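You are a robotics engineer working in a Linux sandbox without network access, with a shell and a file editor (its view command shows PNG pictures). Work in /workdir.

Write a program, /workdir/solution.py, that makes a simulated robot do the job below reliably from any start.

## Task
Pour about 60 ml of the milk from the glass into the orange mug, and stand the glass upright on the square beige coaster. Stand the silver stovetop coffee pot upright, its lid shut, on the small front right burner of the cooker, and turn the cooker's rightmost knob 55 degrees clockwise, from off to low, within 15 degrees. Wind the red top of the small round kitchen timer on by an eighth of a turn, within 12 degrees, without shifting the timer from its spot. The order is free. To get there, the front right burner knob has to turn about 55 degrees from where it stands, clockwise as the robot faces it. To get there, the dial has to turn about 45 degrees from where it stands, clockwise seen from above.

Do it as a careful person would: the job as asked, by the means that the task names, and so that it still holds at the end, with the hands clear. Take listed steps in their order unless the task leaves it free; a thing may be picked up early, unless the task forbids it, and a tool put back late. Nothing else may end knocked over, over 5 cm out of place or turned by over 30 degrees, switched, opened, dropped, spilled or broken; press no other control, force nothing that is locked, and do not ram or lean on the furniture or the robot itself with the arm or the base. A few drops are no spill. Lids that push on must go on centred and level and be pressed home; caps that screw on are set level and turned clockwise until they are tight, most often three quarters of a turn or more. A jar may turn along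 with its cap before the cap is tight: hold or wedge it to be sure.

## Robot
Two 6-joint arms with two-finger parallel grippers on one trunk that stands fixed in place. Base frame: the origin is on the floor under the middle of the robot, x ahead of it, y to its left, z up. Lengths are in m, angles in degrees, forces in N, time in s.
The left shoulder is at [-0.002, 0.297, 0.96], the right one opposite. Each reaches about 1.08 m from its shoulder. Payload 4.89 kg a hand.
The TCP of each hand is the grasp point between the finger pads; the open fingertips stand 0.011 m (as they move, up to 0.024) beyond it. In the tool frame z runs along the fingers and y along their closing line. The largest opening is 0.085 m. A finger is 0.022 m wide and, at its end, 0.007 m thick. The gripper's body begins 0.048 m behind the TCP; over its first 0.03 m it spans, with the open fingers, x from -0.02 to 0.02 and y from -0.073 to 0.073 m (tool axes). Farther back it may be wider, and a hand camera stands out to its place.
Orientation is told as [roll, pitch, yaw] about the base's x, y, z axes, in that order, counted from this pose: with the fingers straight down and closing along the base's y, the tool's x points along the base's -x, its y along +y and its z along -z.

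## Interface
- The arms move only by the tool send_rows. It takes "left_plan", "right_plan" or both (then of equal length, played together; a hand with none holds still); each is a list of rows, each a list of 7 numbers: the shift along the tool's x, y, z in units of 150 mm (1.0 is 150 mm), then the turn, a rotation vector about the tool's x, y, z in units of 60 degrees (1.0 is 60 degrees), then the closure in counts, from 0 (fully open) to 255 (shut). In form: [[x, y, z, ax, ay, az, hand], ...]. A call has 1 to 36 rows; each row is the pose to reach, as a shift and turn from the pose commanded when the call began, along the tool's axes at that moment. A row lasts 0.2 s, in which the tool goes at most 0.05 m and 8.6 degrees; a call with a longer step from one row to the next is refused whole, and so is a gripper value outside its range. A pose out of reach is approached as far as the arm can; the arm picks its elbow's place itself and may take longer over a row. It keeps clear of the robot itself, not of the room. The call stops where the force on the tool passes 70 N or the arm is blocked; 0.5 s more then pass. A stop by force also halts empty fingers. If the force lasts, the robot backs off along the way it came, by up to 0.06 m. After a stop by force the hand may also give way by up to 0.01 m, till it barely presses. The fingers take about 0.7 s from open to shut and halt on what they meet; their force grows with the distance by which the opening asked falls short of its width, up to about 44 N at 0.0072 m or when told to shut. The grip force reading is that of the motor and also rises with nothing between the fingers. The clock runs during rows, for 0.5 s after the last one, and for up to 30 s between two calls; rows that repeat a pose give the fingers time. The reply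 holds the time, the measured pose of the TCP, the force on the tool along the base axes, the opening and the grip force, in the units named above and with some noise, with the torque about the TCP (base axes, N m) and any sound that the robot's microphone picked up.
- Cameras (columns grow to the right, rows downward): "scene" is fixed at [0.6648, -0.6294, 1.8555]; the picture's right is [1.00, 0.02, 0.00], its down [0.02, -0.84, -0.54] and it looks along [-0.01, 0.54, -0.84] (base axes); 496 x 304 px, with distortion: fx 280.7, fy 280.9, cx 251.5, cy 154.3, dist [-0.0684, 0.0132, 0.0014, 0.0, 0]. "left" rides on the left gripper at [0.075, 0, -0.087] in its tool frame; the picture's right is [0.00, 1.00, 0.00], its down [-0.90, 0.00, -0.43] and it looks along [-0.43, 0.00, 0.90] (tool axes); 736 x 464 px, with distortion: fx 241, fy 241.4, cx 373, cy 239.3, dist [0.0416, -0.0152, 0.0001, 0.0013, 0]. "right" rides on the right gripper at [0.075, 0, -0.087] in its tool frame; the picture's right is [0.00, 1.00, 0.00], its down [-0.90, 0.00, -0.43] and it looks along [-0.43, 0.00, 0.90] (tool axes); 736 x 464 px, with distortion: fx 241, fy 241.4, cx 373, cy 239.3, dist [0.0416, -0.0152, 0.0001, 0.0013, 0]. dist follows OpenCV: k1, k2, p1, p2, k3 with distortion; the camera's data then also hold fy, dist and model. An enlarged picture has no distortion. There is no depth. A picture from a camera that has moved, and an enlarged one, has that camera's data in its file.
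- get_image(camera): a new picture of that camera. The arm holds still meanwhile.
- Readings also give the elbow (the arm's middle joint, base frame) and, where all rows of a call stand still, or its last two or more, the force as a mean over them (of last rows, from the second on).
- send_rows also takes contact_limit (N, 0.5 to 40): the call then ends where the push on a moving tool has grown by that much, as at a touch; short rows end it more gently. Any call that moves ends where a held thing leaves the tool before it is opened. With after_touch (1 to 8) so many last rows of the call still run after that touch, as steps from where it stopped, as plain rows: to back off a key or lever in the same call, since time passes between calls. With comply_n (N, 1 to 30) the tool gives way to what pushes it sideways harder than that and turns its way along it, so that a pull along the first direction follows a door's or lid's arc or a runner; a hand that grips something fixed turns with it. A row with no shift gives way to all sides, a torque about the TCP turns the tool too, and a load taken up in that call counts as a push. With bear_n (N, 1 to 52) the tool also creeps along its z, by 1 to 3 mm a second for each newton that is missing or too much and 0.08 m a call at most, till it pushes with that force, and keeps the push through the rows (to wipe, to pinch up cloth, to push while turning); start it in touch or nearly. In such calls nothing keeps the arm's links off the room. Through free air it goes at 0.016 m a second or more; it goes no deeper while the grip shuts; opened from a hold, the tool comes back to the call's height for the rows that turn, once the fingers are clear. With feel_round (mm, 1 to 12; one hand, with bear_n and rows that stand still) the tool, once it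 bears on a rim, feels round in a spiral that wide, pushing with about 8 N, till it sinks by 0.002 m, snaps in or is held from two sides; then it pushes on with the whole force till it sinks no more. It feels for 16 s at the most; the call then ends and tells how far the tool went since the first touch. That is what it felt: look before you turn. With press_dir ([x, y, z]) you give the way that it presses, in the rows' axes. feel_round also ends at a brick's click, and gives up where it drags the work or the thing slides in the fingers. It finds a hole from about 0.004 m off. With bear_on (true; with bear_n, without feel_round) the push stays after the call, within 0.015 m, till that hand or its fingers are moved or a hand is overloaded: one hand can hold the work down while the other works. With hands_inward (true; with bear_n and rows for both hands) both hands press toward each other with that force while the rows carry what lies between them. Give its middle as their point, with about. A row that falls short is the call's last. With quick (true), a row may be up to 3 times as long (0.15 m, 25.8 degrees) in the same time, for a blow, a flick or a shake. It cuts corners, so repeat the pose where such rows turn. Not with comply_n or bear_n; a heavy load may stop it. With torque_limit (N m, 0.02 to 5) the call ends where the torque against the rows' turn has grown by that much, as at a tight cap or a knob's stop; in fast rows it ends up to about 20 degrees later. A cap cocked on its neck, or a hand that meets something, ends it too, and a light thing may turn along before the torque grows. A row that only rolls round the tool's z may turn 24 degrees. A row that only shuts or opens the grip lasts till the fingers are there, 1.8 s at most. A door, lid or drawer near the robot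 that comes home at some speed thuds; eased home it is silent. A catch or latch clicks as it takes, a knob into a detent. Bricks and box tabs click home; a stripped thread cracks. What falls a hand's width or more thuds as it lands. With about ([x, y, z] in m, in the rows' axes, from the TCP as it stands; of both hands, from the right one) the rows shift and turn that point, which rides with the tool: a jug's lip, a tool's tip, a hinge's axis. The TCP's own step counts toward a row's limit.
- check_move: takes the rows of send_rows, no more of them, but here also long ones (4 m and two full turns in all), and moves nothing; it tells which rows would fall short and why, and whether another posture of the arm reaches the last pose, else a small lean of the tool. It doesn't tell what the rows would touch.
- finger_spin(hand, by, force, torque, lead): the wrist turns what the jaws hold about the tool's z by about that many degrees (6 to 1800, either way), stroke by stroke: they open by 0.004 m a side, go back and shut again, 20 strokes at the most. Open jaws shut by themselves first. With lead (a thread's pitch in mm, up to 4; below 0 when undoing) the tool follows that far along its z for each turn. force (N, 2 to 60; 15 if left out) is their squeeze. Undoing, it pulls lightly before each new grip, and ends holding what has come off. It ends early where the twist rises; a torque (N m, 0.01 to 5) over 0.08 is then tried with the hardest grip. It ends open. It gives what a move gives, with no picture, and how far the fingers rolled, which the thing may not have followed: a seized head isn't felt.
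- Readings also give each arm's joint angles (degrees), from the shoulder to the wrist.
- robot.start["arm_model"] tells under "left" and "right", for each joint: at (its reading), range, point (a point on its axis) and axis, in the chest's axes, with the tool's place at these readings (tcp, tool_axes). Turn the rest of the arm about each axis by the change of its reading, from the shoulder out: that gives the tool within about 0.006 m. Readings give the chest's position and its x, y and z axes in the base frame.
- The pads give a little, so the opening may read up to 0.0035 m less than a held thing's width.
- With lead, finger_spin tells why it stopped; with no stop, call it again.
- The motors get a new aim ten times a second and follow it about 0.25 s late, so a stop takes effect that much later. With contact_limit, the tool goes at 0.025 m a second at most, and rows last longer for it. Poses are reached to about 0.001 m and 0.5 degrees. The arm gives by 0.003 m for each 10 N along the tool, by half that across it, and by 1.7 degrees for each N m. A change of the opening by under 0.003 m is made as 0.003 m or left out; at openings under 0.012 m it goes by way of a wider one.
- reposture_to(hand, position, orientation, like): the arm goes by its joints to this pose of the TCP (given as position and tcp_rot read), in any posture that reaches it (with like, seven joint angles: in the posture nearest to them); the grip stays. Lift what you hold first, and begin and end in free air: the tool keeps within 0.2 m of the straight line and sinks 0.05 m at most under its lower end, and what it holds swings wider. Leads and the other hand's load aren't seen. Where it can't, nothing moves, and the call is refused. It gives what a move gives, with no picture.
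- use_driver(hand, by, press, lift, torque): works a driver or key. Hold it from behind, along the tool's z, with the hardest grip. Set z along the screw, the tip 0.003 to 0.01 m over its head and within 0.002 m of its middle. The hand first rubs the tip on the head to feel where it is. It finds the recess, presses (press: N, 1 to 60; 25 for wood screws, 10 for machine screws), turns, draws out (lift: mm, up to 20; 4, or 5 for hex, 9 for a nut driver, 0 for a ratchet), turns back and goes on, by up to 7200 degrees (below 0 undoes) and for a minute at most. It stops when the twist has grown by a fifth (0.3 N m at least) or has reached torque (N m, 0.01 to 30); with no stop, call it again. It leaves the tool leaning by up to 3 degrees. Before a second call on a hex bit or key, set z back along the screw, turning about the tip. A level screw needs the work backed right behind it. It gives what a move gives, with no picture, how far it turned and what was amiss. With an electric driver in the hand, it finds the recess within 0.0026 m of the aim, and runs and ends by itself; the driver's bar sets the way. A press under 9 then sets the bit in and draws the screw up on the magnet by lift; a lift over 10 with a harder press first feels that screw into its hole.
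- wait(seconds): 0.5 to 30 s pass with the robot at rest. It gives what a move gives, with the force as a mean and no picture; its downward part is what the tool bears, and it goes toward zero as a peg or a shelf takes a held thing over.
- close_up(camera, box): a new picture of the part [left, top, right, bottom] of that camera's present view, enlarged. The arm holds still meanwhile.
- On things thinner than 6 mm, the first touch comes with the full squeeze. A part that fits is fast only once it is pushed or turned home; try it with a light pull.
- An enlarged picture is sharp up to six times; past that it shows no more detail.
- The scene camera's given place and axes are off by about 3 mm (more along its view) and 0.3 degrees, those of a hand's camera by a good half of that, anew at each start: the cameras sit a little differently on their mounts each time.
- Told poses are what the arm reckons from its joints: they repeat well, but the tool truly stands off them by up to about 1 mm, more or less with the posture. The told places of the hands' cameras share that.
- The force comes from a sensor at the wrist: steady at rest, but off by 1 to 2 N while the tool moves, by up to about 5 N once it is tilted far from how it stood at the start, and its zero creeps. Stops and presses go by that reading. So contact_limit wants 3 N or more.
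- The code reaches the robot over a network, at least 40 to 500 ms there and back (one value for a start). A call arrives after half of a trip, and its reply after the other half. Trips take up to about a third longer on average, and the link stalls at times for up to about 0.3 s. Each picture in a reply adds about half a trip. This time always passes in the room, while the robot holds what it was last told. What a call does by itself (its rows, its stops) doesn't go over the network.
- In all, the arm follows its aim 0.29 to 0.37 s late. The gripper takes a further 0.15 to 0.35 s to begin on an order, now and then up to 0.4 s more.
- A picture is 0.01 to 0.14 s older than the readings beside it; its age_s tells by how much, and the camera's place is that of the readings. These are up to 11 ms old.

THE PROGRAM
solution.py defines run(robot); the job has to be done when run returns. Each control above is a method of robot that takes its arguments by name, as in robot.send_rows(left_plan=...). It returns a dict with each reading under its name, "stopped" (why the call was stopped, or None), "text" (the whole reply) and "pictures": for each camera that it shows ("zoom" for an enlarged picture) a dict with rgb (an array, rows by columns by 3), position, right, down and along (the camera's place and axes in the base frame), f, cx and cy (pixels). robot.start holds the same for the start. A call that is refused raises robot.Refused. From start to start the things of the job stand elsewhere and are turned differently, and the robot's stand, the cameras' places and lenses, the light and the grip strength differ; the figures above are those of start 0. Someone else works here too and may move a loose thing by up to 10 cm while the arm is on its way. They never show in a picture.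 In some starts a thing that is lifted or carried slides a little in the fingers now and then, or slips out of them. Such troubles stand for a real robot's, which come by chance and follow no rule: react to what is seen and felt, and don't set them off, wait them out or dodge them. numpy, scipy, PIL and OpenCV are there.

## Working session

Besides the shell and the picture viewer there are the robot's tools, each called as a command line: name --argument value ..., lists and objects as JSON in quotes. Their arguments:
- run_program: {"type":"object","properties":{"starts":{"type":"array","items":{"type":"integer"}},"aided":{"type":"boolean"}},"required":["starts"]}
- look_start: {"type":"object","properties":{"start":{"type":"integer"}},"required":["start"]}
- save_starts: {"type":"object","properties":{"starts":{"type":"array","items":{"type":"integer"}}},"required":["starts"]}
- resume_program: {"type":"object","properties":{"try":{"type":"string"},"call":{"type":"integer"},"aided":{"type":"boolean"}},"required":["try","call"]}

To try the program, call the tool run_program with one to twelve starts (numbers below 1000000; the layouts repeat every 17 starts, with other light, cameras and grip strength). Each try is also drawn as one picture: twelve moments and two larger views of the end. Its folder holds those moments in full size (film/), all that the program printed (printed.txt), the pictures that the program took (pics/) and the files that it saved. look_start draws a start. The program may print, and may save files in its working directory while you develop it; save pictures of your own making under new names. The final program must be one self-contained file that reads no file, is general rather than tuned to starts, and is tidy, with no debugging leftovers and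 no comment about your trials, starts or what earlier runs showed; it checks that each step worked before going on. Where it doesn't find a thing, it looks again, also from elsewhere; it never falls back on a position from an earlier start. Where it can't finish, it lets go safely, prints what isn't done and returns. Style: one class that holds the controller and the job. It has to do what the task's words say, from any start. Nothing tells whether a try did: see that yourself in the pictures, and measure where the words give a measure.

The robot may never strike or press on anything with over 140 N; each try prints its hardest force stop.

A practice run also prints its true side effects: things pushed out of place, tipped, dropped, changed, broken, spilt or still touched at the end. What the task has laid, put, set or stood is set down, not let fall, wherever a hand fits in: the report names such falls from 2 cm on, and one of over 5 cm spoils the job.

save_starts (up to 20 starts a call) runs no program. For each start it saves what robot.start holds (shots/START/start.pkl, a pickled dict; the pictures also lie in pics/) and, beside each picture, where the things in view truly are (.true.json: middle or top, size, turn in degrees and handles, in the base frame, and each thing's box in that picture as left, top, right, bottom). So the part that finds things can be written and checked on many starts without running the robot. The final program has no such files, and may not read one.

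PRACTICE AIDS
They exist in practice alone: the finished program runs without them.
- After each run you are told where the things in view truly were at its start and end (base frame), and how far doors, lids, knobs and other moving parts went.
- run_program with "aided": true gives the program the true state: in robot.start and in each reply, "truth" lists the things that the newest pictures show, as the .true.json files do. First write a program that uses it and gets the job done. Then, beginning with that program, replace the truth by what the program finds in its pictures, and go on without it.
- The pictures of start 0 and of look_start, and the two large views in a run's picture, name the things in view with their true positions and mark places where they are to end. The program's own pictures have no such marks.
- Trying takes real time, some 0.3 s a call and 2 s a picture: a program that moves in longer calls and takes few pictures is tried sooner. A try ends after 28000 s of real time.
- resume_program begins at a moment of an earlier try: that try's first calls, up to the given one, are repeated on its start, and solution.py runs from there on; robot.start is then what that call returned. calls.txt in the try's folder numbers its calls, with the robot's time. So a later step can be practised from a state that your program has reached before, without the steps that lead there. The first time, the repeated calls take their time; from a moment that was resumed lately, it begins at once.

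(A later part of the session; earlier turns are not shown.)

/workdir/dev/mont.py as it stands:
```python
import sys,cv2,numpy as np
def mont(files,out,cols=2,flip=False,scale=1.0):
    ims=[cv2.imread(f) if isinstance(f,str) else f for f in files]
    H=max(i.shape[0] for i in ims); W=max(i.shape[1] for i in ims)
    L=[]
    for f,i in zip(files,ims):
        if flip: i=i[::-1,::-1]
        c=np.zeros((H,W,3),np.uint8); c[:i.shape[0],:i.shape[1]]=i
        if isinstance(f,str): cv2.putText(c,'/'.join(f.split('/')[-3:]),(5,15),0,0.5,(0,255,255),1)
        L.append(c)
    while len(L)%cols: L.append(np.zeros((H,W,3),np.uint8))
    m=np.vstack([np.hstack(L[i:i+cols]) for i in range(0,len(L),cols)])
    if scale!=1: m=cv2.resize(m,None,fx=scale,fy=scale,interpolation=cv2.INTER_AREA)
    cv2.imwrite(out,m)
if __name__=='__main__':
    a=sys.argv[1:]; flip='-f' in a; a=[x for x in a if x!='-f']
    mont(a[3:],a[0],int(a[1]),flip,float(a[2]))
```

View /tmp/m.png

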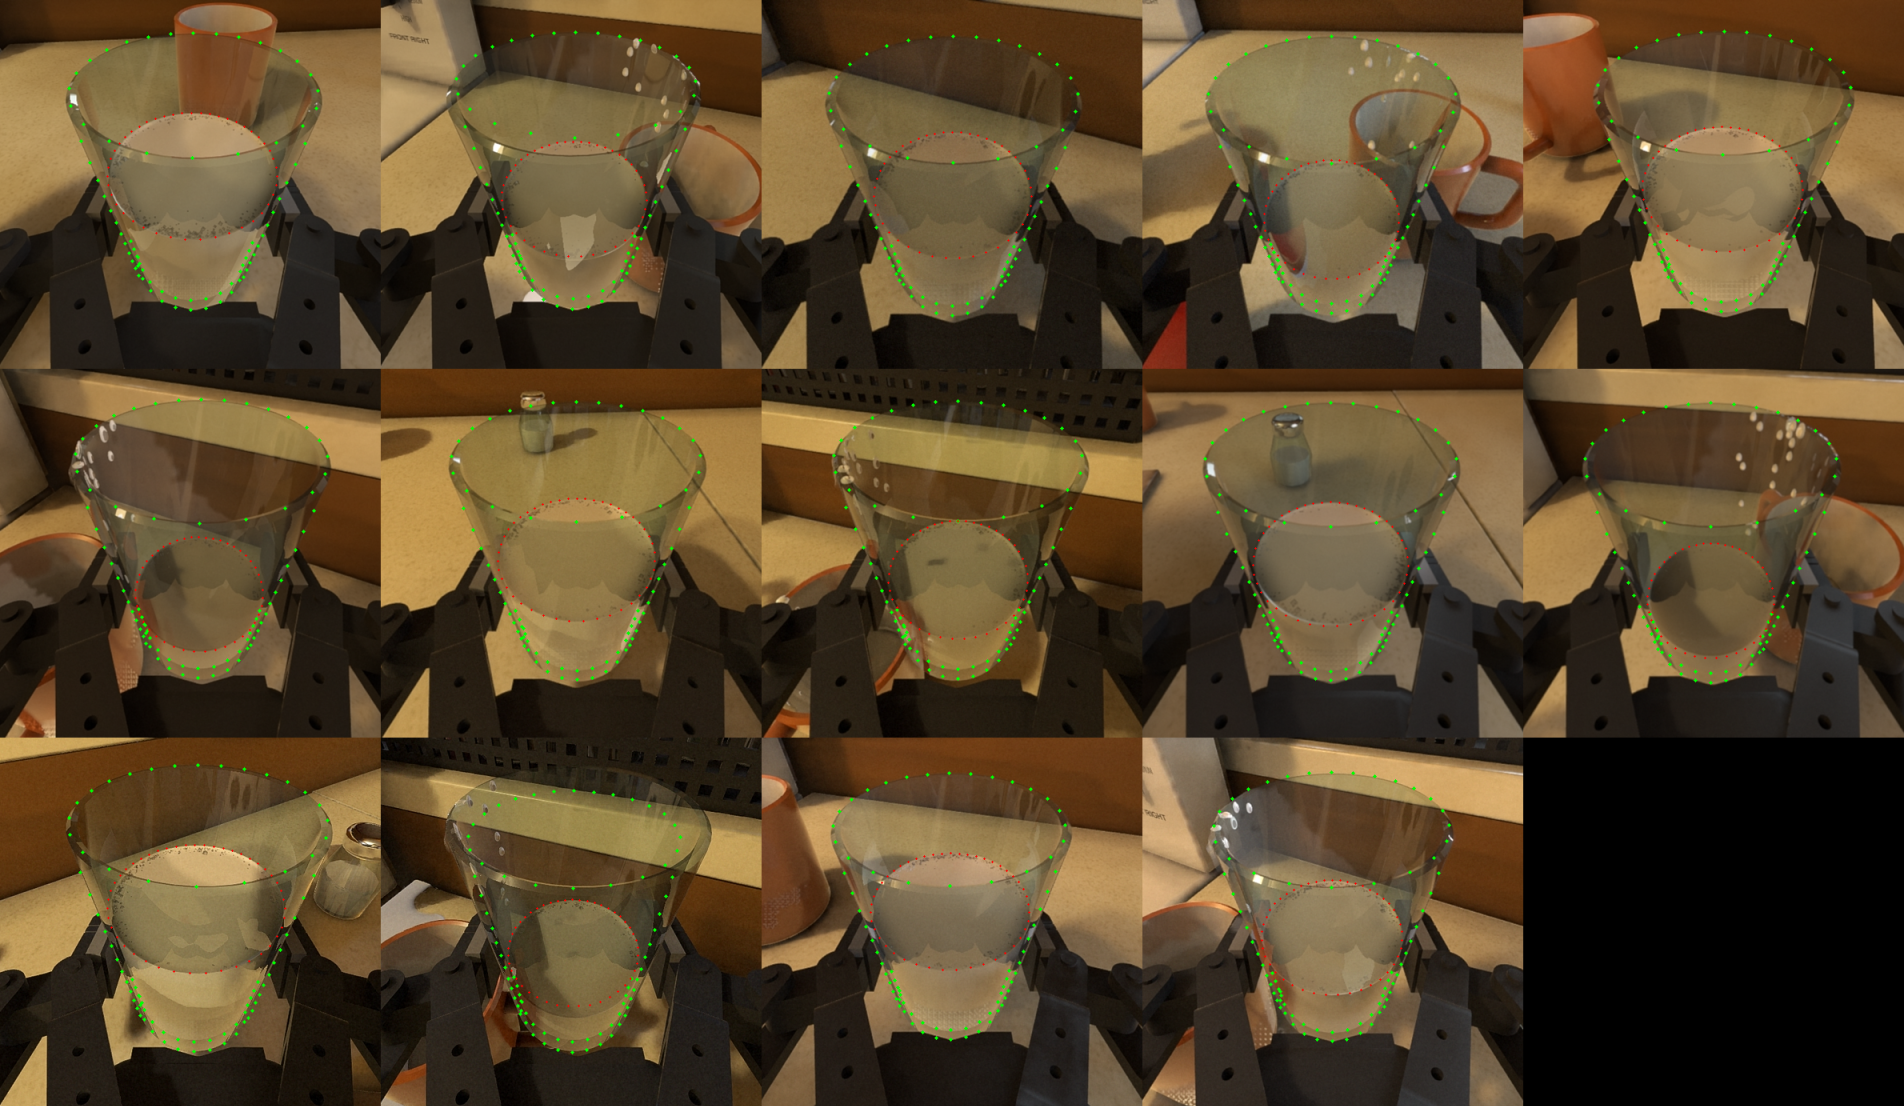

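```bash
cd /workdir; grep -v "^snap\|^    \|^hold" runs/005_start0/printed.txt | cut -c1-330; grep -A2 "^turn\|^knob\|^press\|^done" runs/005_start0/printed.txt | grep "^    " | cut -c1-160; python3 dev/mont.py /tmp/m.png 2 0.7 runs/005_start0/pics/012_left.png runs/005_start0/pics/014_left.png runs/005_start0/pics/017_left.png runs/005_start0/pics/038_left.png
```

```text
pre t 17.6 None [0.6304, 0.002, 0.9927] err [-0.9  0.6 -1.4] F [-0.1, -0.6, -1.1] None M [0.12, -0.21, 0.1] gap 0.0851 0.0 []
at t 24.2 None [0.7484, 0.0101, 0.9761] err [-1.4  0.2 -1.3] F [-0.7, -0.3, -1.0] None M [0.09, -0.19, 0.06] gap 0.0851 0.1 []
shut t 28.9 None [0.7482, 0.01, 0.9764] err [-1.6  0.1 -1. ] F [0.0, -0.1, -0.4] [-0.51, -0.29, -0.88] M [0.14, -0.12, 0.16] gap 0.0815 43.5 []
weight 6.76
lifted t 32.4 None [0.7481, 0.0099, 1.0062] err [-1.7 -0.  -1.2] F [-0.1, 0.2, -7.8] [-0.24, 0.1, -7.83] M [0.1, -0.31, 0.02] gap 0.0815 42.7 []
over t 43.7 None [0.648, 0.281, 1.0199] err [-0.8 -0.  -0.5] F [0.0, -0.8, -7.2] None M [0.11, -0.24, 0.12] gap 0.0815 42.4 []
down t 46.9 stopped in row 9 (left hand): the force on the tool changed by as much as was asked; the commanded pose now lies on the row's line, as far along as the tool got [0.6479, 0.2814, 0.9947] err [0. 0. 0.] F [0.0, -0.4, -4.9] None M [0.04, -0.17, 0.07] gap 0.0812 42.2 ["stopped in row 9 (left hand): the force on the tool 
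weight 4.43
open t 49.8 None [0.6482, 0.2806, 0.995] err [ 0.3 -0.8  0.3] F [-0.1, 0.5, -0.8] [-0.12, 0.21, -2.18] M [0.1, -0.15, -0.06] gap 0.0851 0.2 []
back t 51.8 None [0.5662, 0.2595, 1.0065] err [-0.4 -0.1 -0.2] F [-0.1, -1.0, -1.2] None M [0.13, -0.23, 0.14] gap 0.0851 0.0 []
knob at t 61.2 None [0.9781, 0.1598, 1.0536] err [-0.1 -0.2  0. ] F [-0.1, 0.2, -1.0] None M [0.08, -0.18, 0.03] gap 0.0347 0.1 []
knob shut t 63.4 None [0.9781, 0.1601, 1.0537] err [-0.1  0.1  0.1] F [0.1, 0.9, 0.3] [-0.39, 0.55, -0.63] M [0.11, 0.23, 0.07] gap 0.0112 43.8 []
turn 20 t 65.2 None [0.9779, 0.1589, 1.0536] err [-0.3  0.1  0.3] F [0.3, -0.3, -1.0] None M [0.09, -0.16, 0.11] gap 0.0112 44.1 []
turn 40 t 66.9 None [0.978, 0.1579, 1.0529] err [-0.2  0.2  0.2] F [0.0, -1.3, -0.7] None M [0.09, -0.15, 0.09] gap 0.0112 43.8 []
turn 55 t 68.6 None [0.9779, 0.1571, 1.0522] err [-0.3  0.   0.2] F [0.0, -0.1, -0.9] None M [0.08, -0.48, -0.29] gap 0.0112 43.4 ['heard: click']
knob off t 71.6 None [0.9185, 0.1505, 1.057] err [-0.3  0.3  0.2] F [0.3, 0.9, -1.5] None M [0.1, -0.26, -0.07] gap 0.0347 0.1 []
at t 89.2 None [0.9585, -0.2634, 0.9561] err [-1.5  1.6  0.1] F [0.2, 3.7, -3.6] None M [0.09, -0.49, -0.32] gap 0.0851 0.1 []
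shut t 93.2 None [0.9584, -0.2637, 0.9566] err [-1.6  1.3  0.6] F [0.3, 3.9, -3.5] [0.22, 3.69, -3.46] M [0.09, -0.46, -0.35] gap 0.0634 43.7 []
weight 3.5800000000000005
lifted t 96.9 None [0.959, -0.2637, 0.9812] err [-1.   1.3  0.2] F [0.8, 4.0, -7.2] [0.64, 3.84, -7.23] M [0.11, -0.5, -0.31] gap 0.0634 43.3 []
(np.float64(11.211702110968034), np.float64(101.21170211096803))
weight 7.37
tilted 47.8 53.4 t 108.0 None [0.9868, -0.1398, 1.0641] err [-1.8  1.5  0.3] F [3.1, 3.5, -7.7] None M [-0.08, -0.59, -0.41] gap 0.0634 43.7 []
weight 7.02
upright t 121.7 None [0.993, -0.1695, 1.0018] err [-1.4  1.4  0.2] F [2.0, 3.9, -7.1] [1.78, 3.95, -7.02] M [-0.04, -0.51, -0.38] gap 0.0634 43.2 []
tilted 53.4 57.9 t 129.7 None [0.9869, -0.1397, 1.065] err [-1.7  1.8 -0.1] F [3.0, 3.8, -7.2] None M [-0.08, -0.58, -0.46] gap 0.0634 43.1 []
weight 6.87
upright t 143.4 None [0.9931, -0.1696, 1.0017] err [-1.3  1.3  0.1] F [1.4, 4.1, -6.8] [1.67, 3.99, -6.87] M [-0.07, -0.51, -0.43] gap 0.0634 43.2 []
tilted 57.9 61.9 t 151.8 None [0.987, -0.139, 1.0657] err [-1.6  2.4 -0. ] F [3.1, 3.7, -7.2] None M [-0.08, -0.59, -0.43] gap 0.0634 43.2 []
weight 6.85
upright t 165.7 None [0.9933, -0.1689, 1.0014] err [-1.1  2.  -0.2] F [2.1, 3.9, -6.8] [1.87, 3.93, -6.85] M [-0.03, -0.51, -0.36] gap 0.0634 43.6 []
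over t 171.5 None [0.7313, -0.392, 0.9885] err [-0.7  0.   0.5] F [1.2, 3.9, -6.7] None M [0.05, -0.49, -0.33] gap 0.0634 43.5 []
down t 174.6 stopped in row 9 (right hand): the force on the tool changed by as much as was asked; the commanded pose now lies on the row's line, as far along as the tool got [0.7316, -0.3919, 0.9639] err [0. 0. 0.] F [1.1, 3.7, -6.2] None M [0.04, -0.44, -0.33] gap 0.0634 43.9 ["stopped in row 9 (right hand): the force on the t
down t 176.2 None [0.7316, -0.3918, 0.9637] err [ 0.   0.1 -0.2] F [1.0, 3.6, -4.6] [1.0, 3.67, -4.71] M [0.08, -0.46, -0.33] gap 0.0634 42.4 []
back t 179.9 None [0.6232, -0.4352, 0.9931] err [-0.3  0.1  0.4] F [1.0, 3.7, -3.8] None M [0.07, -0.51, -0.32] gap 0.0851 0.1 []
shut t 195.4 None [0.6899, -0.2799, 0.967] err [-1.1 -0.9 -1. ] F [-0.4, 0.1, 0.2] [-0.12, -0.06, 0.26] M [-0.01, -0.05, 0.01] gap 0.0617 43.3 []
press t 197.4 None [0.69, -0.2799, 0.967] err [0. 0. 0.] F [-2.5, -0.5, 14.8] [-2.38, -0.56, 14.07] M [0.0, 0.14, 0.02] gap 0.0617 43.4 []
turned t 201.4 None [0.6893, -0.2791, 0.9671] err [0. 0. 0.] F [-3.2, -0.3, 14.7] None M [-0.02, 0.12, 0.03] gap 0.0617 43.9 []
open t 203.5 None [0.6893, -0.2791, 0.9671] err [0. 0. 0.] F [-0.4, -0.2, 0.1] [-0.39, -0.07, 0.19] M [0.02, -0.04, 0.01] gap 0.0851 0.1 []
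done t 205.8 None [0.6921, -0.2789, 1.0606] err [0. 0. 0.] F [0.0, 0.1, -0.6] None M [-0.03, 0.0, 0.01] gap 0.0851 0.1 []
     {'name': 'front right burner knob', 'centre': [1.005, 0.16, 1.05], 'now': 0.0}
     {'name': 'front right burner knob', 'centre': [1.005, 0.16, 1.05], 'now': 20.0}
     {'name': 'front right burner knob', 'centre': [1.005, 0.16, 1.05], 'now': 40.2}
     {'name': 'front right burner knob', 'centre': [1.005, 0.16, 1.05], 'now': 55.1}
     {'name': 'front right burner knob', 'centre': [1.005, 0.16, 1.05], 'now': 49.6}
     {'name': 'dial', 'centre': [0.69, -0.279, 0.958], 'now': 0.0}
     {'name': 'kitchen timer', 'centre': [0.69, -0.279, 0.927], 'yaw': -5.0, 'tilt': 0, 'foot_top_z': [0.91, 0.944]}
     {'name': 'dial', 'centre': [0.69, -0.279, 0.958], 'now': 45.5}
     {'name': 'kitchen timer', 'centre': [0.69, -0.279, 0.927], 'yaw': -5.0, 'tilt': 0, 'foot_top_z': [0.91, 0.944]}
     {'name': 'dial', 'centre': [0.69, -0.279, 0.958], 'now': 44.9}
     {'name': 'kitchen timer', 'centre': [0.69, -0.279, 0.927], 'yaw': -6.0, 'tilt': 0, 'foot_top_z': [0.91, 0.944]}
```

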